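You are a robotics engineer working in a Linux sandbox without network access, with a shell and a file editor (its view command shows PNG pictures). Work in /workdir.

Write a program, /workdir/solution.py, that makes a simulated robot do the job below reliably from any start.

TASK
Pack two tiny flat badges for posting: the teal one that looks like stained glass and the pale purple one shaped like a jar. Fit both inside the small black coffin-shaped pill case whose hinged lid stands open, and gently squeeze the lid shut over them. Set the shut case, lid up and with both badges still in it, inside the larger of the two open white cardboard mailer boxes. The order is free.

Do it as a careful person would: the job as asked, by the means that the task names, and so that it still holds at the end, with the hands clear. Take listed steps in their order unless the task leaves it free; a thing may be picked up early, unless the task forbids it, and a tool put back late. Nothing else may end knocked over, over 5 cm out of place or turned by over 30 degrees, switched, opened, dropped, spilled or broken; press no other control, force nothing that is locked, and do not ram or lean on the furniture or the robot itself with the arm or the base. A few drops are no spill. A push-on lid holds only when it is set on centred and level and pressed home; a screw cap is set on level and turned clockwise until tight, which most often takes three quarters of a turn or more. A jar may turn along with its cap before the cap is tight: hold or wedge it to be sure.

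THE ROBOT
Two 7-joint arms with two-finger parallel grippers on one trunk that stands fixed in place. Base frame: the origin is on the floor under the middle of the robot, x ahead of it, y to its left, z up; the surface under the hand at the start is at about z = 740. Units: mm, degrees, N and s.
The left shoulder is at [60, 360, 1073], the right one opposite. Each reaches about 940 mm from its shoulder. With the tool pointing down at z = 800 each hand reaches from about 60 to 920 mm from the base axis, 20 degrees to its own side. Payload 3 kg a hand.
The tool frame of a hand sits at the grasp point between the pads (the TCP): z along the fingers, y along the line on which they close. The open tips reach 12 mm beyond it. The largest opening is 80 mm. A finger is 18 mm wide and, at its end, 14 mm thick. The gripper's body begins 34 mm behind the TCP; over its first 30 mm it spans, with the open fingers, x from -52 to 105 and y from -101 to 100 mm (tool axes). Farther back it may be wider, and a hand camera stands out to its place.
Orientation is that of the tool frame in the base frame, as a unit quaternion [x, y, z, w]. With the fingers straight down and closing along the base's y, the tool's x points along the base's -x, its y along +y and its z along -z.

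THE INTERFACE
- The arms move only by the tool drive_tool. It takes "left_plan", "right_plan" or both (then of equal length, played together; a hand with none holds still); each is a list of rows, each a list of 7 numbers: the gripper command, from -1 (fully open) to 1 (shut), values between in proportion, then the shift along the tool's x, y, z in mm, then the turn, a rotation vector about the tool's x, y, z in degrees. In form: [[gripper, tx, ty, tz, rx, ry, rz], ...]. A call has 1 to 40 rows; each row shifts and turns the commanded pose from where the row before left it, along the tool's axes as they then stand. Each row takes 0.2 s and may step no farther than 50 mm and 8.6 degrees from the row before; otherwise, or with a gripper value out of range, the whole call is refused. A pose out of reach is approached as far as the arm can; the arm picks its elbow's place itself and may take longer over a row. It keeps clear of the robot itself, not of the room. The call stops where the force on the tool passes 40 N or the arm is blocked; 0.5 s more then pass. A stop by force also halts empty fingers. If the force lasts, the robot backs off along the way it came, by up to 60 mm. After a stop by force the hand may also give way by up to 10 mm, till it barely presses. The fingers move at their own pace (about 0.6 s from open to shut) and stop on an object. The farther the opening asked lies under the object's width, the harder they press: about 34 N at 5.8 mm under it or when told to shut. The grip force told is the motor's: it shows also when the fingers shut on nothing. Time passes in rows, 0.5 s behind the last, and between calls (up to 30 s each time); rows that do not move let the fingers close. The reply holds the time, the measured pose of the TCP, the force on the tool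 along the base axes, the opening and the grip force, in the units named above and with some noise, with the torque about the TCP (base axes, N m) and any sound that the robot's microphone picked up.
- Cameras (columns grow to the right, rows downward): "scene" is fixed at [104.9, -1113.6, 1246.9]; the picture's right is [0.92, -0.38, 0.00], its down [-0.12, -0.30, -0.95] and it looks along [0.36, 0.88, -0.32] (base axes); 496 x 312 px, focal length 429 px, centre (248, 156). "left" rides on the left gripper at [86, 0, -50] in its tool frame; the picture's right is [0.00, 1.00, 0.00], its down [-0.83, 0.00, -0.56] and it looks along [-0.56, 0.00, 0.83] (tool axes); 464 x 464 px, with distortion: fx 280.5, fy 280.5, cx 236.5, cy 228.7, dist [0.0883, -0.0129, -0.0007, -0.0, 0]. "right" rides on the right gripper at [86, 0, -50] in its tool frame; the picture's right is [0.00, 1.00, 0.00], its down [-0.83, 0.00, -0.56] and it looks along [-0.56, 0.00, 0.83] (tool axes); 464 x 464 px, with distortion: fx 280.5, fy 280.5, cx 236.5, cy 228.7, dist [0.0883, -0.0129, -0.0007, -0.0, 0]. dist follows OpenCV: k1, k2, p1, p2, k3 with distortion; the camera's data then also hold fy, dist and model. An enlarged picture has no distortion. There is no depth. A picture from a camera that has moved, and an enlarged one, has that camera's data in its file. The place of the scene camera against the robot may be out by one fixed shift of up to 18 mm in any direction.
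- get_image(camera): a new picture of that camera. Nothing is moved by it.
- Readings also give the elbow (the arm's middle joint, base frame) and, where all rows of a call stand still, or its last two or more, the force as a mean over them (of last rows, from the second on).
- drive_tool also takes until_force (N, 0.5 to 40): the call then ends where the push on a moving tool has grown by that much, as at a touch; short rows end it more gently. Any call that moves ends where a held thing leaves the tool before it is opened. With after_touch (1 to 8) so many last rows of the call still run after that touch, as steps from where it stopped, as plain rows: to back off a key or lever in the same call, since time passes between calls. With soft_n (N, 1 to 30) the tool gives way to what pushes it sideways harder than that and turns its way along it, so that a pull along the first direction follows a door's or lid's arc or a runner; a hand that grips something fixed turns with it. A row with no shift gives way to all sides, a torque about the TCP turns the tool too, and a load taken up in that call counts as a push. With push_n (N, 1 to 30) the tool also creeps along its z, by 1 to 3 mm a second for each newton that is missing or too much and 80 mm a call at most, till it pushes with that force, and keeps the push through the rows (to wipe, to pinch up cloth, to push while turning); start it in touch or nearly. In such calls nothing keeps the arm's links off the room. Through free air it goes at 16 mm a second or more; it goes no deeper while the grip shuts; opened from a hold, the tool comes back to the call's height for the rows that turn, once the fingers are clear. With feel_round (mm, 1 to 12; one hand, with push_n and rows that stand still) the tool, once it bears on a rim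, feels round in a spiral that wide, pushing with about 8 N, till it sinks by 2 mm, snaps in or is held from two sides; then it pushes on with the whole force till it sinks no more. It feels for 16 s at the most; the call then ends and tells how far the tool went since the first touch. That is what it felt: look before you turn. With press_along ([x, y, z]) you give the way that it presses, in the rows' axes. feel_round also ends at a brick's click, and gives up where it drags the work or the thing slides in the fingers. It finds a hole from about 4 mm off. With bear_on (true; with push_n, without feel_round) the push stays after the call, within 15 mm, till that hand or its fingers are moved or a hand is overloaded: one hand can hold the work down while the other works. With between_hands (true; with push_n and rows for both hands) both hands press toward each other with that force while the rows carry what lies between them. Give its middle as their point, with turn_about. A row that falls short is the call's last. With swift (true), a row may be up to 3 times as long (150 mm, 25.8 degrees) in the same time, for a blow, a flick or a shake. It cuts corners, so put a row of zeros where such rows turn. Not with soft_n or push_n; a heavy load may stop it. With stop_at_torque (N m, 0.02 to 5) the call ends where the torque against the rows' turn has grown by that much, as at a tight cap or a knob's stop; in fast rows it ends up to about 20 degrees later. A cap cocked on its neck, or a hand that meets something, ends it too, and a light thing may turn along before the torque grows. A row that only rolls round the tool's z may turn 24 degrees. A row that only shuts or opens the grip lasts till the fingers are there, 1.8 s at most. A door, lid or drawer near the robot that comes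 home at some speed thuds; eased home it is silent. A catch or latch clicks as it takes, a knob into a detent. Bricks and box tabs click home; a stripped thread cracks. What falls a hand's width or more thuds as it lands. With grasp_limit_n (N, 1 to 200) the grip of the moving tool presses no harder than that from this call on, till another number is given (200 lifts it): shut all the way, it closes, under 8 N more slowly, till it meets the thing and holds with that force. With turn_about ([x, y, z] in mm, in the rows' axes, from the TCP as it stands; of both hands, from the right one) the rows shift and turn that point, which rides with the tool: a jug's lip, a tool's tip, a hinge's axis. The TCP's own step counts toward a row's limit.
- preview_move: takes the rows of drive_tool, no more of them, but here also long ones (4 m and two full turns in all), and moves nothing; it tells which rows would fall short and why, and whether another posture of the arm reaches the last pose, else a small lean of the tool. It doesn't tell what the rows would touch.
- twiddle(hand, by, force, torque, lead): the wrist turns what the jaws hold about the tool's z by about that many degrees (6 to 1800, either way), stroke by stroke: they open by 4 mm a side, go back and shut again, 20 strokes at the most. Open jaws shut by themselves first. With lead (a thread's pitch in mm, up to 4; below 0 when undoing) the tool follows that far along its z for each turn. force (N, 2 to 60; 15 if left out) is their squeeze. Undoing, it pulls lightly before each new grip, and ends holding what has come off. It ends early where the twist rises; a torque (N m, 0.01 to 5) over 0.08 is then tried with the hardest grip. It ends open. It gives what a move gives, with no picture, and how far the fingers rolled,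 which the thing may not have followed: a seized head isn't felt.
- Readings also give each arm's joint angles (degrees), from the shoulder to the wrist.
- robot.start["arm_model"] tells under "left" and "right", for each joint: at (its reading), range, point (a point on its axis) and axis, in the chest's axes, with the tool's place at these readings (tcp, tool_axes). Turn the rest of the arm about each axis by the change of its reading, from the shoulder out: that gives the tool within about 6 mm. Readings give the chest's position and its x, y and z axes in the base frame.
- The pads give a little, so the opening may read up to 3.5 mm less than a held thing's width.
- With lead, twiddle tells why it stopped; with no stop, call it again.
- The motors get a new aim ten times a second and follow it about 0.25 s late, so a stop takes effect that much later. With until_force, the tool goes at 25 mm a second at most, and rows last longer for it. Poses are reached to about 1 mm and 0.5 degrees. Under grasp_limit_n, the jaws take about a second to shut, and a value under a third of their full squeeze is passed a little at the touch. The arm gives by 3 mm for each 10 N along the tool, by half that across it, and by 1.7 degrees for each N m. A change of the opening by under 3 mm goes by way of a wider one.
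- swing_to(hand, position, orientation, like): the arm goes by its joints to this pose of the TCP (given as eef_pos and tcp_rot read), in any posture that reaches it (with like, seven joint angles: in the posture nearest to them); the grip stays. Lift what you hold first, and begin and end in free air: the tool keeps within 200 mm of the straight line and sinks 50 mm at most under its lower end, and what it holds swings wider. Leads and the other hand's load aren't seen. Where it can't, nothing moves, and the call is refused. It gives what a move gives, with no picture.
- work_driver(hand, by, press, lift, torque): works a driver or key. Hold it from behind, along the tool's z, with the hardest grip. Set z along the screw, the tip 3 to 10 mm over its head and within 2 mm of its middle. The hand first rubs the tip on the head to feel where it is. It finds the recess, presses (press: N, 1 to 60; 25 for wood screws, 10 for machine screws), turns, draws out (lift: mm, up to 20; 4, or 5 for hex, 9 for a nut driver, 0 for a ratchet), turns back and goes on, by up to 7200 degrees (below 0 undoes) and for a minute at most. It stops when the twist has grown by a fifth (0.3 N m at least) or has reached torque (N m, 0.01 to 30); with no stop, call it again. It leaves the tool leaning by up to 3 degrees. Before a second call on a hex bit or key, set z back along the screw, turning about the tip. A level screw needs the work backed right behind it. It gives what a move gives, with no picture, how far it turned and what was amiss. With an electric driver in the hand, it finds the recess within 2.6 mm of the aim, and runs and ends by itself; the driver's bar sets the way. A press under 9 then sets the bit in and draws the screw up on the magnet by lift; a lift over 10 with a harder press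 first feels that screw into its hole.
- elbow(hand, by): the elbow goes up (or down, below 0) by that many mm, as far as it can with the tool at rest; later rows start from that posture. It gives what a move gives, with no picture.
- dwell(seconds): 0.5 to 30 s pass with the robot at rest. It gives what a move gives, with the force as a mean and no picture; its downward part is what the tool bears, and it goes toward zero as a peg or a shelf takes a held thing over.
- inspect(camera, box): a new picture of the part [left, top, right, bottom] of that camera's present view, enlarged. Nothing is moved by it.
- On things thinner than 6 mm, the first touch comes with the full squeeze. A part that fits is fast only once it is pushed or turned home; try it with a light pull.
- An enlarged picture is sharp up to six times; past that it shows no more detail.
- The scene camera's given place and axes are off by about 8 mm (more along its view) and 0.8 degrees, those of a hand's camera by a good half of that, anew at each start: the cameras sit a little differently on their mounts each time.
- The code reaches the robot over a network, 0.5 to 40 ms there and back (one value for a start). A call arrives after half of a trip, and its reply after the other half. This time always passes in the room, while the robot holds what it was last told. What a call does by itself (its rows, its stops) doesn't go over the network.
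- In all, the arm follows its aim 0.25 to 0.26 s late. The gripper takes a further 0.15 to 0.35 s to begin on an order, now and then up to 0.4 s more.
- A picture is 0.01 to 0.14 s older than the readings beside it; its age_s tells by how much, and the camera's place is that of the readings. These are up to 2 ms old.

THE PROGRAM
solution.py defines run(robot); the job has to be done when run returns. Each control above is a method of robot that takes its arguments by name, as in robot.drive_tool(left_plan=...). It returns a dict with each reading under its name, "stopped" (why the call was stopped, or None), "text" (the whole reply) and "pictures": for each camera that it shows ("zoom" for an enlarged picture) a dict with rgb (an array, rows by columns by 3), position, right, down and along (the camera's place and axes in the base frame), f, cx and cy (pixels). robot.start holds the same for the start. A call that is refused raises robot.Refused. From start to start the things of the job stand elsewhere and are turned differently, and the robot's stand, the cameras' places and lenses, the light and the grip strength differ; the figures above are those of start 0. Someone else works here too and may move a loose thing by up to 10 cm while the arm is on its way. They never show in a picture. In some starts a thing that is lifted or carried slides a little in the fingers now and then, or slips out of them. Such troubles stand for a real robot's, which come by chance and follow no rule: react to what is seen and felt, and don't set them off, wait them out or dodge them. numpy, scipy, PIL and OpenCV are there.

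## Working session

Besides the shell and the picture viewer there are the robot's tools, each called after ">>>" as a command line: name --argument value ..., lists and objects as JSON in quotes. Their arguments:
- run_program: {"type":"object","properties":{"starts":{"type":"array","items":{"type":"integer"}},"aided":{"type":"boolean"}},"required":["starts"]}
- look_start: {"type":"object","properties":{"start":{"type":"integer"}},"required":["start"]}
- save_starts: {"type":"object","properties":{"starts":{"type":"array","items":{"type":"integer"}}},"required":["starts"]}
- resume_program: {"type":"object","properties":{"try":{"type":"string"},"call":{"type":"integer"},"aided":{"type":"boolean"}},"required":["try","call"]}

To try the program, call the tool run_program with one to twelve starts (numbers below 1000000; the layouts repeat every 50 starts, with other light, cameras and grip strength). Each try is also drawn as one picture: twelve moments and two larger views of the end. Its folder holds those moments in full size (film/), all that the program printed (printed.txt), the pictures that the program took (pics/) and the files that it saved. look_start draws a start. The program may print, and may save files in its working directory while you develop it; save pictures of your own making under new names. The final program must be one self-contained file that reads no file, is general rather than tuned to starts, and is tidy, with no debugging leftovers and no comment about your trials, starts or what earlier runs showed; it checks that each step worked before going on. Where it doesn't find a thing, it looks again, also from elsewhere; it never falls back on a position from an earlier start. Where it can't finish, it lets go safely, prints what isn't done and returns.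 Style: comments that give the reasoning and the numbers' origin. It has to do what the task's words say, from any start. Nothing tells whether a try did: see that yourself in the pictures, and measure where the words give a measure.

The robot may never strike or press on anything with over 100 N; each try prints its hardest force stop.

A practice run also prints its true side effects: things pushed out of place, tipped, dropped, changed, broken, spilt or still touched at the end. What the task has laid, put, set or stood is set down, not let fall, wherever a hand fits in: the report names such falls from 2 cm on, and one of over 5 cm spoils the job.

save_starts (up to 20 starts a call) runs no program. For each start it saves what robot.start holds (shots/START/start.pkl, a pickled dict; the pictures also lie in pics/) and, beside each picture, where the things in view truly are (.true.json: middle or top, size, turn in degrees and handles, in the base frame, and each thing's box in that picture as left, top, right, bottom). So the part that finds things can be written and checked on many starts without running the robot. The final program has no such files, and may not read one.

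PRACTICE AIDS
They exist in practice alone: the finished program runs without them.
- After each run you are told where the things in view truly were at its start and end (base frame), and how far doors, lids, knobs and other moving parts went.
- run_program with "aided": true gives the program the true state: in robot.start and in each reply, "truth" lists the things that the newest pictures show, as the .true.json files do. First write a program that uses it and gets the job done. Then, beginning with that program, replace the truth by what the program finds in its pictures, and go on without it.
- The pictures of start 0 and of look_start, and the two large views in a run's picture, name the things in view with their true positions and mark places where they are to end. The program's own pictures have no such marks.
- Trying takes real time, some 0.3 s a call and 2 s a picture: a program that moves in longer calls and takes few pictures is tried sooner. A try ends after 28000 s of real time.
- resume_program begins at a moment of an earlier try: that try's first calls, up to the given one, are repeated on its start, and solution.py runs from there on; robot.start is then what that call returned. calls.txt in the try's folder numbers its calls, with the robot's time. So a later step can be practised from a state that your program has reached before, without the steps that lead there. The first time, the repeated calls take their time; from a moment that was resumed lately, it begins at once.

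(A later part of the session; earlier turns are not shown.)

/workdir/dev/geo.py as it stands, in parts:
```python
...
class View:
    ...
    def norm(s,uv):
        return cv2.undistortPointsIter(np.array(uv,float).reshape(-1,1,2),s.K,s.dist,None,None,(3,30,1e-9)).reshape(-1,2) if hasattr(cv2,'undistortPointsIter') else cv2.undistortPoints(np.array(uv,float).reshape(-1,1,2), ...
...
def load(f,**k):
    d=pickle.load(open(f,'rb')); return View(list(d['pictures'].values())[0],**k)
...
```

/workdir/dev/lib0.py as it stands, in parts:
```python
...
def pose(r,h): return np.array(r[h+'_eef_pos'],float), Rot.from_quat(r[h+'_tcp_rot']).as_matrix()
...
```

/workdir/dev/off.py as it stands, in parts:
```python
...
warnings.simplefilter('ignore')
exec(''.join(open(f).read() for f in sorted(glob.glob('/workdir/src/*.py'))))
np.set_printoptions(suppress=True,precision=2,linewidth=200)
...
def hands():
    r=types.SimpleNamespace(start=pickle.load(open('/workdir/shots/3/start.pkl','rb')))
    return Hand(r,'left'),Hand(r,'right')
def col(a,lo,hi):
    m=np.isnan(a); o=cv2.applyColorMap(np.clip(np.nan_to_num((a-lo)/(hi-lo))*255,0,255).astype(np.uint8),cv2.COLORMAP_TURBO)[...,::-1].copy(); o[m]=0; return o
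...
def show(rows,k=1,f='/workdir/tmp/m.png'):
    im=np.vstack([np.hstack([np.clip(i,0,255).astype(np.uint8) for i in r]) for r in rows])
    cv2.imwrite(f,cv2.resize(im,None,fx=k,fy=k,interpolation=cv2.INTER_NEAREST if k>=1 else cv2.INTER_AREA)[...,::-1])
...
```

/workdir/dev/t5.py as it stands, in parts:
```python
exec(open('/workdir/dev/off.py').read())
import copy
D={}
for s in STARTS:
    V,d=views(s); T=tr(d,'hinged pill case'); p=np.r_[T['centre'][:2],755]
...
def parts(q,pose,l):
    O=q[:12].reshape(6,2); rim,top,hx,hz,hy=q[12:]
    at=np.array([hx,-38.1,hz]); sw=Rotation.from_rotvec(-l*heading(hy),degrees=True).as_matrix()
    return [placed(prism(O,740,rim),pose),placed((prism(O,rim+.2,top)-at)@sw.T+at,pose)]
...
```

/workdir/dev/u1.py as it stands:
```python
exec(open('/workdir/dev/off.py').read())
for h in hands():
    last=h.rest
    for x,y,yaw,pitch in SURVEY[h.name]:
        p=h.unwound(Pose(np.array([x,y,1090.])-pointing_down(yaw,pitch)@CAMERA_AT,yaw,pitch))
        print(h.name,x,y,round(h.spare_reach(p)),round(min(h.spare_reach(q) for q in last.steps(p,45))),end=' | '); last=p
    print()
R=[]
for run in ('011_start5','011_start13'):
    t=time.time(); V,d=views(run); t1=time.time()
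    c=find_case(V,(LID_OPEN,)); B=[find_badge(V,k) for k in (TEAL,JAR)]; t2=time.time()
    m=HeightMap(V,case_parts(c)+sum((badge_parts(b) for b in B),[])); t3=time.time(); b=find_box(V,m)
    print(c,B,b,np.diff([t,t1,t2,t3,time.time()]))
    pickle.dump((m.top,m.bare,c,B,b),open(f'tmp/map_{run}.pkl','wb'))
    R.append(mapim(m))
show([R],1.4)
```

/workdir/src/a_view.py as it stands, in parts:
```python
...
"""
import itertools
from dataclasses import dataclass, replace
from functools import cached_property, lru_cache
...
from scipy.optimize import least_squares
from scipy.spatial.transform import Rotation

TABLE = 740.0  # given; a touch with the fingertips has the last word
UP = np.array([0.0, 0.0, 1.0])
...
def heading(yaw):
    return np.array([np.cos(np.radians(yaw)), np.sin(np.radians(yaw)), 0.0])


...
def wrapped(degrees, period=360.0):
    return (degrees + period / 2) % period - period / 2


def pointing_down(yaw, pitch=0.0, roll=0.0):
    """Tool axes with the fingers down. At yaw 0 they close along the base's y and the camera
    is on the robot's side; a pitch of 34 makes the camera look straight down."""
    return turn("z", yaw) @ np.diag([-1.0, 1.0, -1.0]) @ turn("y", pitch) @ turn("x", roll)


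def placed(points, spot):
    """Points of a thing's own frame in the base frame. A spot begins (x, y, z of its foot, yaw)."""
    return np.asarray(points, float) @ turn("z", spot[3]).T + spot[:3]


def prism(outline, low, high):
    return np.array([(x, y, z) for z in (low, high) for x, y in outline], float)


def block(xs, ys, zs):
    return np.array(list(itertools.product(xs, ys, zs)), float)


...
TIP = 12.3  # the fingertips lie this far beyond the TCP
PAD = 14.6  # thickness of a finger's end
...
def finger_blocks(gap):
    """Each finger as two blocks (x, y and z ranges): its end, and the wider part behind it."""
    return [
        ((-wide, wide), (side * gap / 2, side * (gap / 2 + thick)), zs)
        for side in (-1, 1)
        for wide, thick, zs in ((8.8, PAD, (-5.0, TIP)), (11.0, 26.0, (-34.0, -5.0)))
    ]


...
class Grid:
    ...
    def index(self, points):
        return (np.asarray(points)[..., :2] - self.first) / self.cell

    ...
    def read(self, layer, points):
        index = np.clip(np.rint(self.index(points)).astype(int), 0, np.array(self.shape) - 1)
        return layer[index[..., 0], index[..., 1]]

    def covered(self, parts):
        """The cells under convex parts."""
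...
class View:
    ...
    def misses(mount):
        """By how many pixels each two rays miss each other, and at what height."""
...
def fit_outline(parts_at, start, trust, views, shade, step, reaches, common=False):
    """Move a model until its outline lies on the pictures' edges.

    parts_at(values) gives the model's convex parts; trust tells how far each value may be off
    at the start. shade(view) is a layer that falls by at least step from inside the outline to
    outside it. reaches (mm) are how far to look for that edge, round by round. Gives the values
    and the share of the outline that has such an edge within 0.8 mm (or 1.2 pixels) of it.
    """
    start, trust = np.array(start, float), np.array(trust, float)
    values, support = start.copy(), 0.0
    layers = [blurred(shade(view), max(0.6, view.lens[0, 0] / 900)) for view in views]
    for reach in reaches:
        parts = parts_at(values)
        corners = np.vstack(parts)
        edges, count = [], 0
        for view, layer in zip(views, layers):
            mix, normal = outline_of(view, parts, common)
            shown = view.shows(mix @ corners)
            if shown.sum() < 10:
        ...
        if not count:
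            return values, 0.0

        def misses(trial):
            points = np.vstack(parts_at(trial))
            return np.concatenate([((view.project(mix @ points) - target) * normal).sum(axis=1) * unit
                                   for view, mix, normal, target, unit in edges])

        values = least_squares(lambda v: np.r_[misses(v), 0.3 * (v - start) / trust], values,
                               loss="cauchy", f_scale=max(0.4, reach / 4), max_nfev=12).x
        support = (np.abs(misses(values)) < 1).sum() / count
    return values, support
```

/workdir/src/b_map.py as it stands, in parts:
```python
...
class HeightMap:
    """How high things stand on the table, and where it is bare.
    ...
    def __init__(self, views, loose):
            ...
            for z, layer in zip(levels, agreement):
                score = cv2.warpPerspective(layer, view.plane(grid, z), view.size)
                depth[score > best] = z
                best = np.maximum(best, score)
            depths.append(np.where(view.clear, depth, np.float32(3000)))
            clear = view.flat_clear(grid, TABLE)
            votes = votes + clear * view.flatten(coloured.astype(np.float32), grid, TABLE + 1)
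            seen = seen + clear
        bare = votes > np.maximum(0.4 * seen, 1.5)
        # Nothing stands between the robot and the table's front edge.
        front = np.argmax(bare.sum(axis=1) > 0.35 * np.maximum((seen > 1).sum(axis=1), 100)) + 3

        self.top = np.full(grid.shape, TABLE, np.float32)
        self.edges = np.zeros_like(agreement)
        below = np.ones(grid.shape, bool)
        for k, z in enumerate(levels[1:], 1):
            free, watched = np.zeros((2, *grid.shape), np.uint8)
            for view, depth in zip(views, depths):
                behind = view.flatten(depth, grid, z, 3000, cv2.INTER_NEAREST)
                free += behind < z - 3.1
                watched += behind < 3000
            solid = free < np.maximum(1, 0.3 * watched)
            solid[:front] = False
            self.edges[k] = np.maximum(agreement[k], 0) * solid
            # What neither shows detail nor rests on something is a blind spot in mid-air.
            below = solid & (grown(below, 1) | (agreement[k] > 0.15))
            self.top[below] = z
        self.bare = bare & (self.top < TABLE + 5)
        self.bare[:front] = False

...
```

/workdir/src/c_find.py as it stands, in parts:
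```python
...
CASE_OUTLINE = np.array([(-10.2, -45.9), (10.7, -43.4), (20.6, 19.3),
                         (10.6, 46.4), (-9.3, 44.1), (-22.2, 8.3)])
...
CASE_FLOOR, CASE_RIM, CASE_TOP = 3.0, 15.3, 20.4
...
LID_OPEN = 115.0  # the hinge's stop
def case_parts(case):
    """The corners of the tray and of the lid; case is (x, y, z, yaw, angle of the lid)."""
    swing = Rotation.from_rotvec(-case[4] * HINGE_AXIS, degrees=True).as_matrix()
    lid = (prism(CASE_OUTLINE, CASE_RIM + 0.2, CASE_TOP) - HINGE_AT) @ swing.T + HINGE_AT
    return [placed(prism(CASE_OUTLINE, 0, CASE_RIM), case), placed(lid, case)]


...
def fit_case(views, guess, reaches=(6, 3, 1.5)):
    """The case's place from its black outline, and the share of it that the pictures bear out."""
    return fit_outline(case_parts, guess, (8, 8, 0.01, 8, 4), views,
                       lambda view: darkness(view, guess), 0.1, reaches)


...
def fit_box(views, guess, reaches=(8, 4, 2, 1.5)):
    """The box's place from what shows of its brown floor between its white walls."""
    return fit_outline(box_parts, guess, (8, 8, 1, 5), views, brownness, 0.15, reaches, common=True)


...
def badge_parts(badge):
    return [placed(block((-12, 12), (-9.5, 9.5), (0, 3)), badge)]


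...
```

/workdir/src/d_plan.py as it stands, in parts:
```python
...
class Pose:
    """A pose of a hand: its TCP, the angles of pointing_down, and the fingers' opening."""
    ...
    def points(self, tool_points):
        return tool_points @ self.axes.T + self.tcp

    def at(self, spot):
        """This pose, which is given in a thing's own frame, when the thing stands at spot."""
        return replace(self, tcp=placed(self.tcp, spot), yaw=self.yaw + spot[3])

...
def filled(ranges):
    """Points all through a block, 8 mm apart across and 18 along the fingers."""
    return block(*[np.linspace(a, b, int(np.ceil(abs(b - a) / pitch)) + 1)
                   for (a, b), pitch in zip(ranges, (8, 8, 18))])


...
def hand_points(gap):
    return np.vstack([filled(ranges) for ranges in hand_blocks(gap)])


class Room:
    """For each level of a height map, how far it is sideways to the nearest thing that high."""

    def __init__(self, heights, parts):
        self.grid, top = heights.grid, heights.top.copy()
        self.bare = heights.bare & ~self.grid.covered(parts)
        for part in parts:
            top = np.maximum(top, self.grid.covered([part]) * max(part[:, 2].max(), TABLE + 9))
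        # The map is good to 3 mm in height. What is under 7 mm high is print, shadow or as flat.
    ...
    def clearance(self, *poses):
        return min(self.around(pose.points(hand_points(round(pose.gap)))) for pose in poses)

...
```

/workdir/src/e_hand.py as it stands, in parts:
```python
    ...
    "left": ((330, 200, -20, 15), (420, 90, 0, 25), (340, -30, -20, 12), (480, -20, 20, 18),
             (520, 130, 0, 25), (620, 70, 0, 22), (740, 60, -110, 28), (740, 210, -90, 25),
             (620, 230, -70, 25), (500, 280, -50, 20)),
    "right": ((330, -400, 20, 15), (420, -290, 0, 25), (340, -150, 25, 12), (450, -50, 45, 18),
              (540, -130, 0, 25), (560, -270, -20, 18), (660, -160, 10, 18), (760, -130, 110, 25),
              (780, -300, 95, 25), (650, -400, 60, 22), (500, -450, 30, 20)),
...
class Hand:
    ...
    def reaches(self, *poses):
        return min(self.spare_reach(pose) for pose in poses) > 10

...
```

View /workdir/tmp/m.png

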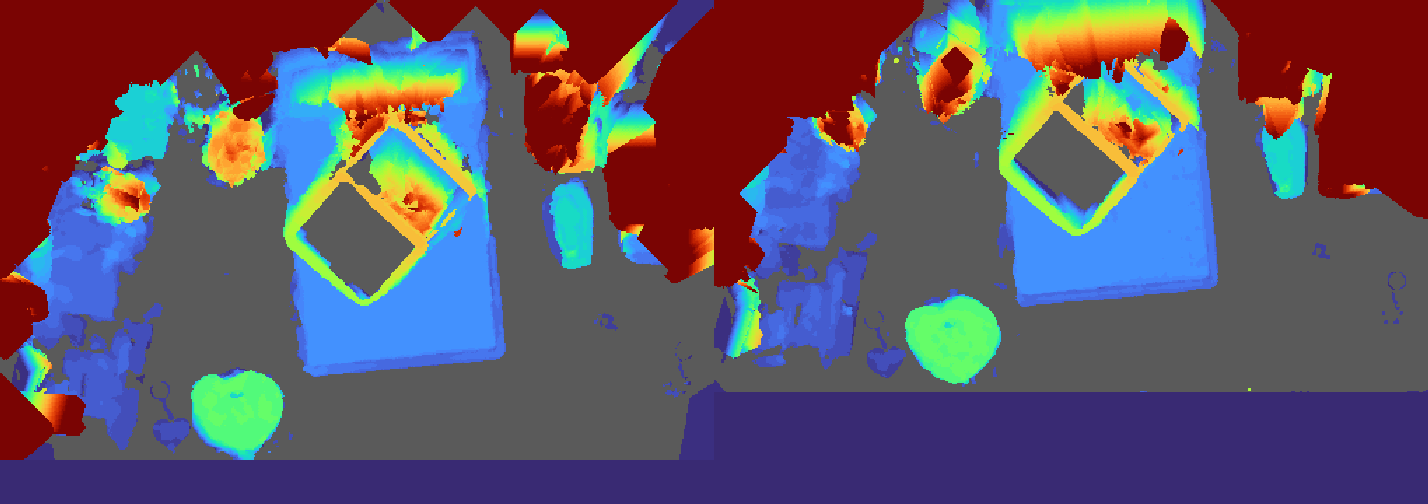

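```bash
cd /workdir && cat > dev/ed.py <<'E'
def sub(f,a,b):
    s=open(f).read(); assert s.count(a)==1,(f,s.count(a),a); open(f,'w').write(s.replace(a,b))
def cut(f,a,b,new):
    s=open(f).read(); i=s.index(a); j=s.index(b,i) if b else len(s); open(f,'w').write(s[:i]+new+s[j:])
A,B,C,D,E,F=['/workdir/src/'+n+'.py' for n in ('a_view','b_map','c_find','d_plan','e_hand','f_job')]
E
python - <<'X'
exec(open('/workdir/dev/ed.py').read())
sub(A,'''    values, support = start.copy(), 0.0
''','''    change, values, support = np.zeros(len(start)), start, 0.0
''')
sub(A,'''        values = least_squares(lambda v: np.r_[misses(v), 0.3 * (v - start) / trust], values,
                               loss="cauchy", f_scale=max(0.4, reach / 4), max_nfev=12).x
''','''        change = least_squares(lambda c: np.r_[misses(start + c * trust), 0.3 * c], change,
                               loss="cauchy", f_scale=max(0.4, reach / 4), max_nfev=12).x
        values = start + change * trust
''')
sub(C,'(8, 8, 0.01, 8, 4)','(8, 8, 0, 8, 4)')
sub(C,'(8, 8, 1, 5)','(8, 8, 2, 5)')
sub(B,'''        self.bare = bare & (self.top < TABLE + 5)
''','''        # Plain white card looks like the table, but is ringed by its own high edge.
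        self.bare = bare & (self.top < TABLE + 5) & ~ndimage.binary_fill_holes(self.top > TABLE + 30)
''')
sub(E,'''(520, 130, 0, 25), (620, 70, 0, 22), (740, 60, -110, 28), (740, 210, -90, 25),
             (620, 230, -70, 25), (500, 280, -50, 20)),''','''(520, 130, 0, 25), (620, 70, -20, 18), (620, 230, -70, 25), (740, 70, -110, 25),
             (740, 210, -90, 25), (500, 280, -50, 20)),''')
sub(E,'(660, -160, 10, 18), (760, -130, 110, 25),','(650, -160, 20, 15), (750, -130, 110, 25),')
X
cat >> src/d_plan.py <<'E'


# Ways to do each step, as (drawback in mm of room, poses in the frame of the thing handled).


def badge_ways():
    """Fingertips on the table. Across its width a badge is held best; gripped askew, it turns
    square to the pads. A slight lean lifts the camera or the motor over a neighbour."""
    for yaw, pitch, gap in itertools.product(range(0, 360, 15), (0, -6, 6), (38, 31)):
        askew = abs(wrapped(yaw, 180))
        drawback = min(askew / 5, 4 + (90 - askew) / 5) + abs(pitch) / 2 + (38 - gap) / 3
        yield drawback, [Pose(TIP * UP, yaw, pitch, gap=gap)]


def squeezing(side, gap, out=0.0):
    """The hand astride the open case and rolled by 25 degrees: the low finger backs the front
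    wall 8 mm above the table, the high one folds the lid over and ends on top of it."""
    axes = pointing_down(5 - 90 * side, 0, 25 * side)
    tip = np.array([20.0, 15.0, 8.0]) + out * heading(5)
    return Pose(tip - side * gap / 2 * axes[:, 1] - TIP * axes[:, 2], 5 - 90 * side, 0, 25 * side, gap)


BADGE_WAYS = list(badge_ways())
# The fingers close along the case, where they have room to let go; from the front the camera sees in.
LAY_WAYS = [(drawback, [Pose(np.array([-0.3, 5.0, CASE_FLOOR + TIP]), yaw, gap=26)])
            for drawback, yaw in ((0, 180), (4, 0))]
SQUEEZE_WAYS = [(0, [squeezing(side, 80, 3)] + [squeezing(side, gap) for gap in (56, 32)])
                for side in (1, -1)]
# One pad lies flat on the front wall of the leg, the other meets the back shoulder right opposite.
LIFT_WAYS = [(0, [Pose(np.array([-2.1, 5.1, 10 + TIP]), yaw, gap=58)]) for yaw in (81, -99)]
# Opened to 41 inside the tray, the fingers fill its narrow ends but for 1.5 mm a side.
CAGE_WAYS = [(drawback, [Pose(np.array([0.7, 2.0, 9.5 + TIP]), yaw, gap=41)])
             for drawback, yaw in ((0, 180), (2, 0))]


def best_way(ways, spot, hands, room, margin=5.0):
    """The (hand, poses in the thing's frame) with most room, or None if none has the margin."""
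    best = (-np.inf, None)
    for drawback, poses in ways:
        there = [pose.at(spot) for pose in poses]
        able = [hand for hand in hands if hand.reaches(*there)]
        if able and (clearance := room.clearance(*there)) >= margin:
            if (score := min(clearance, 16) - drawback) > best[0]:
                best = (score, (able[0], poses))
    return best[1]
E
cat > dev/plan0.py <<'E'
exec(open('/workdir/dev/off.py').read())
import json
def layout(s):
    T={}
    for c in ('scene','left','right'):
        for t in json.load(open(f'/workdir/shots/{s}/pics/000_{c}.true.json'))['things']: T[t['name']]=t
    c=T['hinged pill case']; case=np.r_[c['centre'][:2],740,c['yaw']-6.6,115]
    bs=[np.r_[T[n]['centre'][:2],740,T[n]['yaw']+off] for n,off in (('stained glass badge',0),('skull jar badge',0)) if n in T]
    b=T.get('large white mailer box'); b=(b.get('top') or b['centre']) if b else [750,-161]
    return case,bs,np.r_[b[:2],762,47.7]
_m={}
def heights(box):
    run='011_start13' if box[0]>775 else '011_start5'
    top,bare,c,B,b=pickle.load(open(f'/workdir/tmp/map_{run}.pkl','rb'))
    sh=np.rint((box[:2]-b[:2])/2).astype(int)
    m=HeightMap.__new__(HeightMap); m.top=ndimage.shift(top,sh,order=0,mode='nearest'); m.bare=ndimage.shift(bare,sh,order=0,mode='nearest')
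    return m
L,R=hands()
E
cat > dev/u2.py <<'E'
exec(open('/workdir/dev/plan0.py').read())
for s in range(40):
    case,bs,box=layout(s); m=heights(box); room=Room(m,[])
    def cl(ways,h): return max([int(room.clearance(*[p.at(case) for p in P])) if h.reaches(*[p.at(case) for p in P]) else -1 for _,P in ways])
    room2=Room(m,case_parts(case)); out=[]
    for b in bs:
        w=best_way(BADGE_WAYS,b,[R,L],room2); out.append(None if w is None else (w[0].name[0],w[1][0].yaw,w[1][0].pitch,w[1][0].gap,int(room2.clearance(w[1][0].at(b)))))
    print(s,*[f'{n} {cl(w,R)}/{cl(w,L)}' for n,w in (('lay',LAY_WAYS),('sq',SQUEEZE_WAYS),('lift',LIFT_WAYS),('cage',CAGE_WAYS))],*out,sep=' | ')
E
python dev/u1.py | cut -c1-400; python dev/u2.py
```

```text
left 330 200 329 329 | left 420 90 205 205 | left 340 -30 197 197 | left 480 -20 146 146 | left 520 130 132 132 | left 620 70 22 22 | left 620 230 120 30 | left 740 70 33 33 | left 740 210 51 40 | left 500 280 219 76 | 
right 330 -400 374 362 | right 420 -290 261 261 | right 340 -150 303 275 | right 450 -50 150 150 | right 540 -130 114 114 | right 560 -270 155 128 | right 650 -160 36 36 | right 750 -130 57 22 | right 780 -300 58 58 | right 650 -400 122 70 | right 500 -450 220 141 | 
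[515.14  89.08 740.   312.39 115.44] [array([ 324.12, -185.92,  740.  ,   86.13]), array([397.33, -27.97, 740.  ,  62.66])] [ 700.55 -161.3   758.91   47.65] [2.19 4.07 7.14 0.87]
[745.03 105.18 740.   340.46 115.55] [array([ 554.11, -364.24,  740.  ,   48.56]), array([ 485.26, -127.32,  740.  ,   58.11])] [ 801.45 -160.28  760.17   47.71] [2.16 4.02 7.22 0.91]
0 | lay 35/35 | sq 2/2 | lift 34/34 | cage 33/33 | ('r', 195, 0, 38, 16)
1 | lay 38/38 | sq 15/15 | lift 12/12 | cage 37/37 | ('l', 0, 0, 38, 29) | ('l', 180, 6, 38, 16)
2 | lay 24/24 | sq 28/28 | lift 12/12 | cage 25/25 | ('r', 0, 0, 38, 39) | ('r', 0, 0, 38, 28)
3 | lay 2/23 | sq 0/0 | lift 13/13 | cage 2/25 | ('r', 90, 0, 38, 13) | None
4 | lay 60/60 | sq 23/23 | lift 0/0 | cage 60/60 | ('r', 0, 0, 38, 21)
5 | lay 7/7 | sq 0/0 | lift 19/19 | cage 8/8 | ('l', 0, 0, 38, 78) | None
6 | lay 30/30 | sq 8/8 | lift 33/33 | cage 32/32 | ('l', 0, 6, 38, 37) | ('r', 0, 0, 38, 14)
7 | lay 0/0 | sq -1/0 | lift 0/0 | cage 0/0 | ('r', 0, 0, 38, 8)
8 | lay -1/36 | sq -1/0 | lift -1/23 | cage -1/33 | ('r', 0, 0, 38, 15)
9 | lay 0/0 | sq 0/0 | lift 31/31 | cage 0/0 | None
10 | lay 0/0 | sq 0/0 | lift 31/31 | cage 0/0 | ('r', 165, 0, 38, 10) | ('r', 105, 0, 38, 22)
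11 | lay 0/0 | sq 0/0 | lift 0/0 | cage 0/0
12 | lay -1/0 | sq 6/6 | lift -1/2 | cage -1/0 | ('r', 0, 0, 38, 18) | ('r', 15, 6, 38, 28)
13 | lay -1/0 | sq -1/-1 | lift -1/0 | cage -1/0 | ('r', 0, 0, 38, 36) | ('r', 90, 0, 38, 23)
14 | lay 0/0 | sq 32/32 | lift 20/20 | cage 0/0 | ('l', 0, 0, 38, 37) | ('r', 270, 0, 38, 18)
15 | lay 25/25 | sq 28/28 | lift 18/18 | cage 23/23 | ('r', 0, 0, 38, 32)
16 | lay 0/0 | sq 46/46 | lift 29/29 | cage 0/0 | ('r', 0, 0, 38, 17)
17 | lay -1/0 | sq -1/-1 | lift -1/0 | cage -1/0 | ('r', 0, 0, 38, 14) | ('r', 0, 0, 38, 29)
18 | lay 39/39 | sq 6/6 | lift 12/12 | cage 38/38 | ('r', 0, 0, 38, 44)
19 | lay 15/15 | sq 0/34 | lift 4/4 | cage 17/17 | ('l', 0, 0, 38, 85) | ('r', 0, 0, 38, 56)
20 | lay 0/0 | sq -1/0 | lift 2/14 | cage 0/0 | ('r', 0, 0, 38, 84) | ('r', 285, 0, 38, 14)
21 | lay 15/15 | sq 15/15 | lift 2/2 | cage 17/17 | ('r', 0, 0, 38, 62) | ('r', 0, 0, 38, 43)
22 | lay 0/0 | sq 0/0 | lift 28/28 | cage 0/0 | ('l', 90, 6, 38, 6) | ('r', 0, 0, 38, 20)
23 | lay 14/14 | sq -1/4 | lift 40/40 | cage 18/18
24 | lay 30/30 | sq -1/0 | lift 36/36 | cage 35/35 | ('r', 0, 0, 38, 75) | None
25 | lay 9/9 | sq 30/30 | lift 8/8 | cage 6/6 | ('r', 180, 0, 38, 52)
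26 | lay 2/2 | sq 21/22 | lift 5/5 | cage 4/4 | ('l', 0, 0, 38, 81) | ('r', 180, 0, 38, 18)
27 | lay 0/0 | sq 2/2 | lift 22/22 | cage 0/0 | ('r', 0, 0, 38, 38)
28 | lay 54/54 | sq 0/0 | lift 0/0 | cage 57/57 | ('r', 0, 0, 38, 52) | ('r', 0, 0, 38, 32)
29 | lay 0/0 | sq 0/0 | lift 2/2 | cage 0/0 | ('r', 90, 0, 38, 40) | ('r', 345, 0, 38, 19)
30 | lay 9/9 | sq 0/0 | lift 20/20 | cage 11/11 | ('r', 90, -6, 38, 16) | ('r', 30, 0, 38, 18)
31 | lay -1/0 | sq -1/0 | lift -1/0 | cage -1/0 | ('l', 0, 0, 38, 69) | ('r', 285, 0, 38, 24)
32 | lay 14/14 | sq 0/0 | lift 15/15 | cage 14/14 | ('r', 90, 0, 38, 24) | ('r', 0, 0, 38, 42)
33 | lay -1/19 | sq -1/4 | lift -1/25 | cage -1/22 | ('r', 0, 0, 38, 39)
34 | lay 0/0 | sq -1/0 | lift 0/0 | cage 0/0 | ('r', 0, 0, 38, 21) | ('r', 90, 0, 38, 6)
35 | lay 22/22 | sq -1/0 | lift 10/10 | cage 25/25 | ('l', 0, 0, 38, 35) | None
36 | lay -1/0 | sq -1/0 | lift -1/0 | cage -1/0 | ('r', 180, 6, 38, 8) | ('r', 0, 0, 38, 30)
37 | lay 0/0 | sq 0/0 | lift 39/39 | cage 0/0 | ('r', 0, 0, 38, 51) | ('r', 135, 0, 38, 19)
38 | lay 29/29 | sq 23/23 | lift 38/38 | cage 29/29 | ('l', 0, 0, 38, 43) | ('r', 210, 6, 38, 14)
39 | lay 18/23 | sq 22/22 | lift 27/27 | cage 18/29 | ('r', 0, 0, 38, 39) | ('r', 150, 6, 38, 6)
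```

```bash
cd /workdir && python - <<'X'
exec(open('/workdir/dev/ed.py').read())
sub(A,'import itertools\n','import copy\nimport itertools\n')
sub(A,'from scipy.spatial.transform','from scipy.spatial import ConvexHull\nfrom scipy.spatial.transform')
cut(D,'class Room:',None,'''def distance_to(part):
    """A function that tells how far points are from a convex part; it errs on the near side."""
    faces = np.unique(ConvexHull(part).equations.round(4), axis=0)
    return lambda points: (points @ faces[:, :3].T + faces[:, 3]).max(axis=1)


class Room:
    """How much room there is beside the things of the height map, and round some loose parts."""

    def __init__(self, heights):
        self.grid, self.levels, self.solids = heights.grid, heights.levels, []
        # The map is good to 3 mm in height. What is under 7 mm high is print, shadow or as flat.
        self.free = np.array([self.inside(heights.top <= max(z - 3, TABLE + 7)) for z in self.levels]
                             + [np.full(self.grid.shape, 100)], np.uint8)
        self.table = self.inside(heights.bare)

    def inside(self, mask):
        return np.minimum(cv2.distanceTransform(mask.astype(np.uint8), cv2.DIST_L2, 5) * self.grid.cell, 100)

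    def beside(self, parts):
        room = copy.copy(self)
        room.solids = self.solids + [distance_to(part) for part in parts]
        return room

    def around(self, points):
        level = np.clip(np.searchsorted(self.levels, points[:, 2]) - 1, 0, None)
        level[points[:, 2] > self.levels[-1] + 6] = -1
        rows, columns = np.clip(np.rint(self.grid.index(points)).astype(int), 0,
                                np.array(self.grid.shape) - 1).T
        room = float(self.free[level, rows, columns].min())
        return min([room] + [solid(points).min() for solid in self.solids if room > 0])

    def clearance(self, *poses):
        return min(self.around(pose.points(hand_points(round(pose.gap)))) for pose in poses)

    def on_table(self, points):
        """How far these points, which stand on the table, are from anything but bare table."""
        return min(float(self.grid.read(self.table, points).min()), self.around(points))


# ---------------------------------------------------------------- ways to do each step


@dataclass(frozen=True)
class Way:
    """The poses that a step takes, in the frame of the thing handled. The drawback counts
    against the way's room, in mm."""

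    drawback: float
    poses: tuple

    def at(self, spot):
        return [pose.at(spot) for pose in self.poses]


def tip_at(point, yaw, pitch=0.0, roll=0.0, gap=80.0, across=0.0):
    """The pose with the fingertips at point: their middle, or the spot so far across from it."""
    return Pose(point - pointing_down(yaw, pitch, roll) @ [0, across, TIP], yaw, pitch, roll, gap)


def badge_ways():
    """Across its width a badge is held best; gripped askew, it turns square to the pads.
    A lean takes the gripper's body away from a tall neighbour and the camera over it."""
    for yaw, pitch, gap in itertools.product(range(0, 360, 15), (0, -6, 6, -13, 13, -20), (38, 31)):
        askew = abs(wrapped(yaw, 180))
        drawback = min(askew / 5, 4 + (90 - askew) / 5) + abs(pitch) / 2 + (38 - gap) / 3
        yield Way(drawback, (tip_at(5.5 * abs(np.sin(np.radians(pitch))) * UP, yaw, pitch, gap=gap),))


def squeezing(side, gap, out=0.0):
    """The hand astride the open case and rolled by 25 degrees: the low finger backs the front
    wall 8 mm above the table, the high one folds the lid over and ends on top of it."""
    return tip_at(np.array([20.0, 15.0, 8.0]) + out * heading(5), 5 - 90 * side, 0, 25 * side, gap,
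                  side * gap / 2)


def hook_ways():
    """One finger of the open hand in the widest part of the tray, where it fits at any yaw.
    The gripper's body then reaches only 54 mm beyond it."""
    tray, lid = map(distance_to, case_parts((0, 0, 0, 0, LID_OPEN)))
    for yaw, side, roll, pitch in itertools.product(range(0, 360, 15), (1, -1), (0, 12), (0, -15)):
        pose = tip_at(np.array([-1.0, 10.0, 9.0]), yaw, pitch, side * roll, 80, side * (40 + PAD / 2))
        other_finger = pose.points(filled(finger_blocks(80)[1 - side]))
        if lid(pose.points(hand_points(80))).min() > 4 and tray(other_finger).min() > 10:
            yield Way(roll / 4 - pitch / 4, (pose,))


BADGE_WAYS = sorted(badge_ways(), key=lambda way: way.drawback)
# The fingers close along the case, where they have room to let go; from the front the camera sees in.
LAY_WAYS = [Way(drawback, (tip_at(np.array([-0.3, 5.0, CASE_FLOOR]), yaw, gap=26),))
            for drawback, yaw in ((0, 180), (4, 0))]
SQUEEZE_WAYS = [Way(0, (squeezing(side, 80, 3), squeezing(side, 56), squeezing(side, 32)))
                for side in (1, -1)]
# One pad lies flat on the front wall of the leg, the other meets the back shoulder right opposite.
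LIFT_WAYS = [Way(0, (tip_at(np.array([-2.1, 5.1, 10.0]), yaw, gap=58),)) for yaw in (81, -99)]
# Opened to 41 inside the tray, the fingers fill its narrow ends but for 1.5 mm a side, and steer it.
# Their tips stay 9.5 mm up, clear of two badges.
CAGE_WAYS = [Way(drawback, tuple(tip_at(np.array([0.7, 2.0, 9.5]), yaw, gap=gap) for gap in (20, 41)))
             for drawback, yaw in ((0, 180), (2, 0))]
HOOK_WAYS = list(hook_ways())
AMPLE = 16.0  # more room than this makes a way no better


def open_ways(ways, spot, hands, room, margin=5.0):
    """Each (score, hand, way) that can be done with that margin when the thing is at spot."""
    for way in ways:
        poses = way.at(spot)
        able = [hand for hand in hands if hand.reaches(*poses)]
        if able and (clearance := room.clearance(*poses)) >= margin:
            yield from ((min(clearance, AMPLE) - way.drawback, hand, way) for hand in able)


def ranked(options):
    return [option[1:] for option in sorted(options, key=lambda option: -option[0])]


def is_open(*arguments):
    return next(open_ways(*arguments), None) is not None


def spots_round(spot, reach, turns):
    """Spots for a thing on the table, the nearest first; a degree counts as half a mm."""
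    steps = np.arange(-reach, reach + 1, 12.0)
    moves = block(steps, steps, turns)
    for dx, dy, dyaw in moves[np.argsort(np.hypot(*moves.T[:2]) + np.abs(moves[:, 2]) / 2)]:
        yield np.r_[spot[0] + dx, spot[1] + dy, TABLE, spot[3] + dyaw, spot[4:]]


def along(outline, pace):
    """Points all along a closed outline."""
    ends = zip(outline, np.roll(outline, -1, axis=0))
    return np.vstack([np.linspace(a, b, int(np.linalg.norm(b - a) / pace) + 2) for a, b in ends])


CASE_FOOT = along(prism(CASE_OUTLINE, 0, 0)[:6], 6.0)


def plan_drag(case, hands, room, ways, turns, will_do):
    """How to slide the open case over bare table to the nearest spot that will do:
    (hand, way, the spots on the way), or None."""
    options = ranked(open_ways(ways, case, hands, room, 4.0))[:12]
    lid = along(case_parts((0, 0, 0, 0, LID_OPEN))[1][:6], 12.0)
    # Where it stands the map may show less room than the 4 mm asked for on the way.
    foot_room, lid_room = min(room.on_table(placed(CASE_FOOT, case)), 4), min(room.around(placed(lid, case)), 4)
    for goal in spots_round(case, 180, turns) if options else ():
        if room.on_table(placed(CASE_FOOT, goal)) < 10 or not will_do(goal):
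            continue
        for via in ((case + goal) / 2, np.r_[goal[:3], case[3:]]):
            track = np.vstack([np.linspace(case, via, 12), np.linspace(via, goal, 12)])
            if all(room.on_table(placed(CASE_FOOT, spot)) >= foot_room
                   and room.around(placed(lid, spot)) >= lid_room for spot in track):
                for hand, way in options:
                    poses = [way.poses[-1].at(spot) for spot in track]
                    if hand.reaches(*poses) and room.clearance(*poses) >= 4:
                        return hand, way, (via, goal)
    return None
''')
X
cat > dev/u3.py <<'E'
exec(open('/workdir/dev/plan0.py').read())
print(len(HOOK_WAYS))
rng=np.random.default_rng(0)
def workable(case,bs,room,margin):
    return (is_open(LAY_WAYS,case,[R],room,margin) and is_open(LIFT_WAYS,case,[R],room,margin) and is_open(SQUEEZE_WAYS,case,[R,L],room,margin)
        and all(is_open(BADGE_WAYS,b,[R],room.beside(case_parts(case))) for b in bs))
for s in range(40):
    case,bs,box=layout(s); m=heights(box); room=Room(m); t=time.time(); out=[]
    for b in bs:
        w=ranked(open_ways(BADGE_WAYS,b,[R],room)); 
        if not w or w[0][1].drawback>5: out.append('badge '+str(w and (w[0][1].poses[0].yaw,w[0][1].poses[0].pitch,int(room.clearance(*w[0][1].at(b))))))
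    rb=room.beside(sum((badge_parts(b) for b in bs),[]))
    for k in range(4):
        if workable(case,bs,room,5): out.append('OK'); break
        p=plan_drag(case,[R,L],rb,CAGE_WAYS,range(-120,121,15),lambda g:workable(g,bs,room,12)); kind='cage'
        if p is None:
            kind='hook'; p=plan_drag(case,[R,L],rb,HOOK_WAYS,[0],lambda g:all(is_open(CAGE_WAYS,g+[0,0,0,d,0],[R,L],room,15) for d in (-20,0,20)))
        if p is None: out.append('FAIL %d'%len(list(open_ways(HOOK_WAYS,case,[R,L],rb,4)))); break
        h,w,(via,goal)=p; q=w.poses[0]; out.append(f'{kind} {h.name[0]} {(goal-case)[[0,1,3]].round()} {(q.yaw,q.pitch,q.roll) if kind=="hook" else ""}')
        case=goal+(np.r_[rng.normal(0,5,2),0,rng.normal(0,12),0] if kind=='hook' else 0)
    print(s,*out,round(time.time()-t,1),sep=' | ',flush=True)
E
timeout 550 python dev/u3.py
```

```text
89
0 | cage r [  0. -12.  15.]  | OK | 0.1
1 | OK | 0.1
2 | OK | 0.1
3 | badge (120, -13, 6) | cage l [-12.  12.  15.]  | OK | 0.1
4 | cage r [  0.   0. -30.]  | OK | 0.1
5 | badge [] | hook r [24. 24.  0.] (30, 0, 0) | hook r [0. 0. 0.] (0, 0, 0) | hook r [ 0. 12.  0.] (0, 0, 0) | hook r [0. 0. 0.] (15, 0, 0) | 15.5
6 | OK | 0.1
7 | hook r [-36.  36.   0.] (0, 0, 0) | hook r [0. 0. 0.] (0, 0, 0) | hook r [0. 0. 0.] (0, 0, 0) | cage r [-24.  12. 105.]  | 2.4
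8 | cage l [-12. -12.  45.]  | OK | 0.1
9 | badge (270, 6, 18) | FAIL 57 | 0.2
10 | badge (105, 0, 22) | hook r [ 0. 24.  0.] (0, 0, 0) | OK | 0.1
11 | FAIL 52 | 0.2
12 | badge (15, 6, 30) | hook r [-36.  24.   0.] (120, -15, 0) | cage l [-24. -24. -15.]  | OK | 0.1
13 | hook l [-72.  12.   0.] (330, 0, 0) | cage r [-24.  12.  15.]  | OK | 0.2
14 | hook r [-12. -24.   0.] (0, 0, -12) | cage r [ 0.  0. 30.]  | OK | 0.1
15 | OK | 0.0
16 | FAIL 55 | 0.2
17 | hook l [-60.   0.   0.] (270, 0, 12) | cage l [-12. -12.   0.]  | OK | 0.1
18 | OK | 0.0
19 | cage r [ 0.  0. 15.]  | OK | 0.1
20 | badge (285, 0, 14) | hook r [-12.  36.   0.] (0, 0, 0) | OK | 0.1
21 | cage r [12. 12.  0.]  | OK | 0.1
22 | badge (285, -13, 5) | hook l [-48.  84.   0.] (15, 0, 0) | cage r [ 36. -12. -15.]  | OK | 0.2
23 | cage l [ 12. -12.  15.]  | OK | 0.0
24 | badge (90, 6, 35) | cage l [12. 12. 45.]  | OK | 0.3
25 | OK | 0.0
26 | cage r [  0.   0. -30.]  | OK | 0.1
27 | hook r [-48. -12.   0.] (15, 0, 0) | OK | 0.1
28 | cage r [ 12.   0. -45.]  | OK | 0.1
29 | hook l [-36.  12.   0.] (0, 0, 0) | cage r [-12.  12. -15.]  | OK | 0.1
30 | badge (90, -6, 17) | badge (30, 0, 18) | cage r [  0.  24. -15.]  | OK | 0.1
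31 | FAIL 14 | 0.2
32 | cage r [ 24.   0. -15.]  | OK | 0.1
33 | cage l [-36.   0.  15.]  | OK | 0.1
34 | hook r [-120.  -36.    0.] (30, 0, 0) | cage r [ 36.  24. -15.]  | OK | 0.3
35 | badge [] | hook r [0. 0. 0.] (0, 0, 0) | hook r [0. 0. 0.] (345, 0, 0) | hook r [0. 0. 0.] (345, 0, 0) | hook r [0. 0. 0.] (0, 0, 0) | 11.7
36 | badge (0, -13, 15) | hook l [-108.    0.    0.] (30, 0, -12) | cage r [12. 12.  0.]  | OK | 0.3
37 | badge (135, 0, 19) | hook l [36. 60.  0.] (0, 0, 0) | OK | 0.1
38 | badge (15, -6, 15) | OK | 0.1
39 | badge (165, 6, 12) | OK | 0.1
```

```bash
cd /workdir && cat > dev/u4.py <<'E'
exec(open('/workdir/dev/plan0.py').read())
R_=[]
for s in map(int,sys.argv[1:]):
    case,bs,box=layout(s); m=heights(box); im=col(m.top,738,830); im[m.bare]=90
    g=m.grid
    for p in case_parts(case): im[g.covered([p])]//=2
    for b in bs: im[g.covered(badge_parts(b))]=im[g.covered(badge_parts(b))]//2+120
    i,j=np.rint(g.index(box[:2]+[-140,220])).astype(int)
    R_.append(im[i-115:i+110,j-105:j+105][::-1,::-1])
show([R_[:3],R_[3:]],2.2)
E
python dev/u4.py 5 35 9 11 16 31
```

```text
(no output)
```

View /workdir/tmp/m.png

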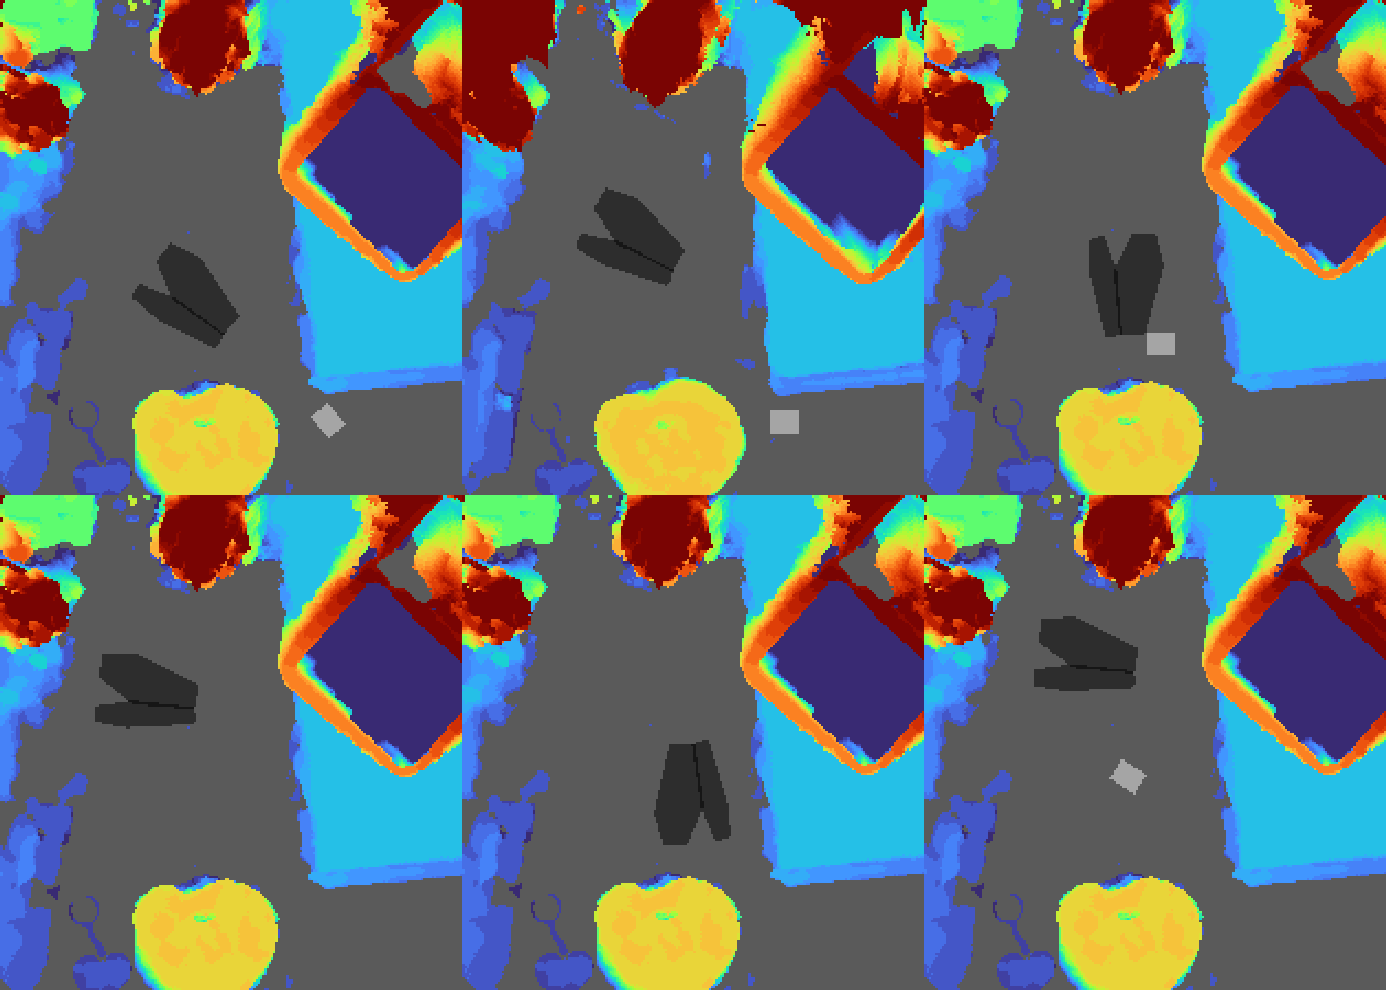

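```bash
cd /workdir && python - <<'X'
exec(open('/workdir/dev/ed.py').read())
sub(A,'''    """Each finger as two blocks (x, y and z ranges): its end, and the wider part behind it."""
    return [
        ((-wide, wide), (side * gap / 2, side * (gap / 2 + thick)), zs)
        for side in (-1, 1)
        for wide, thick, zs in ((8.8, PAD, (-5.0, TIP)), (11.0, 26.0, (-34.0, -5.0)))
    ]
''','''    """Each finger as three blocks (x, y and z ranges), for it widens from its end upward."""
    return [
        ((-wide, wide), (side * gap / 2, side * (gap / 2 + thick)), zs)
        for side in (-1, 1)
        for wide, thick, zs in ((8.8, PAD, (-5, TIP)), (11, 20, (-13, -5)), (11, 26, (-34, -13)))
    ]
''')
sub(D,'finger_blocks(80)[1 - side]','finger_blocks(80)[0 if side > 0 else 3]')
sub(B,'''            self.top[below] = z
''','''            self.top[below] = z
        self.top = cv2.medianBlur(self.top, 5)  # specks under 6 mm across are grain
''')
sub(B,'''        bare = votes > np.maximum(0.4 * seen, 1.5)
''','''        bare = cv2.medianBlur((votes > np.maximum(0.4 * seen, 1.5)).astype(np.uint8), 5) > 0
''')
sub(D,'(38, 31))','(38, 29))')
sub(D,'''            yield from ((min(clearance, AMPLE) - way.drawback, hand, way) for hand in able)''','''            # The first 6 mm of room count threefold, and more than 16 make a way no better.
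            score = min(clearance, 16) + 2 * min(clearance, 6) - way.drawback
            yield from ((score, hand, way) for hand in able)''')
sub(D,'AMPLE = 16.0  # more room than this makes a way no better\n','')
sub(D,'''    for goal in spots_round(case, 180, turns) if options else ():
        if room.on_table''','''    for goal in spots_round(case, 180, turns) if options else ():
        if room.on_table''')
X
python dev/u1.py | tail -2 | cut -c1-200; cat > dev/u5.py <<'E'
exec(open('/workdir/dev/plan0.py').read())
rng=np.random.default_rng(0); R_=[]
for s in (5,35):
    case,bs,box=layout(s); m=heights(box); room=Room(m); im=col(m.top,738,830); im[m.bare]=90; im=cv2.resize(im,None,fx=3,fy=3,interpolation=0); n=bad=0
    print(s,[(w.poses[0].yaw,w.poses[0].pitch,w.poses[0].gap,room.clearance(*w.at(bs[1]))) for h,w in ranked(open_ways(BADGE_WAYS,bs[1],[R],room,2))[:4]])
    while n<500:
        b=np.r_[box[0]+rng.uniform(-390,-30),box[1]+rng.uniform(-150,350),740,rng.uniform(0,360)]
        if not 16<room.grid.read(room.table,b)<60: continue
        n+=1
        c=(0,255,0) if is_open(BADGE_WAYS,b,[R,L],room,5) else (255,255,0) if is_open(BADGE_WAYS,b,[R,L],room,2) else (255,0,0)
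        bad+=c[1]==0
        cv2.circle(im,tuple(np.rint(room.grid.index(b)[::-1]*3).astype(int)),3,c,-1)
    print(bad); i,j=np.rint(room.grid.index(box[:2]+[-200,120])*3).astype(int)
    R_.append(im[i-330:i+400,j-330:j+430][::-1,::-1])
show([R_],.9)
E
python dev/u5.py
```

```text
[515.14  89.08 740.   312.39 115.44] [array([ 324.12, -185.92,  740.  ,   86.16]), array([397.33, -27.97, 740.  ,  62.66])] [ 700.55 -161.3   758.91   47.65] [2.32 4.2  7.54 0.91]
[745.03 105.18 740.   340.46 115.55] [array([ 554.11, -364.24,  740.  ,   48.56]), array([ 485.26, -127.32,  740.  ,   58.11])] [ 801.45 -160.28  760.17   47.71] [2.33 4.15 7.62 0.98]
5 [(105, 13, 38, 5.0), (285, -13, 38, 5.0), (105, 13, 29, 4.0), (285, -13, 29, 4.0)]
17
35 [(45, -6, 29, 4.0), (225, 6, 29, 4.0), (45, -6, 38, 2.0), (225, 6, 38, 2.0)]
30
```

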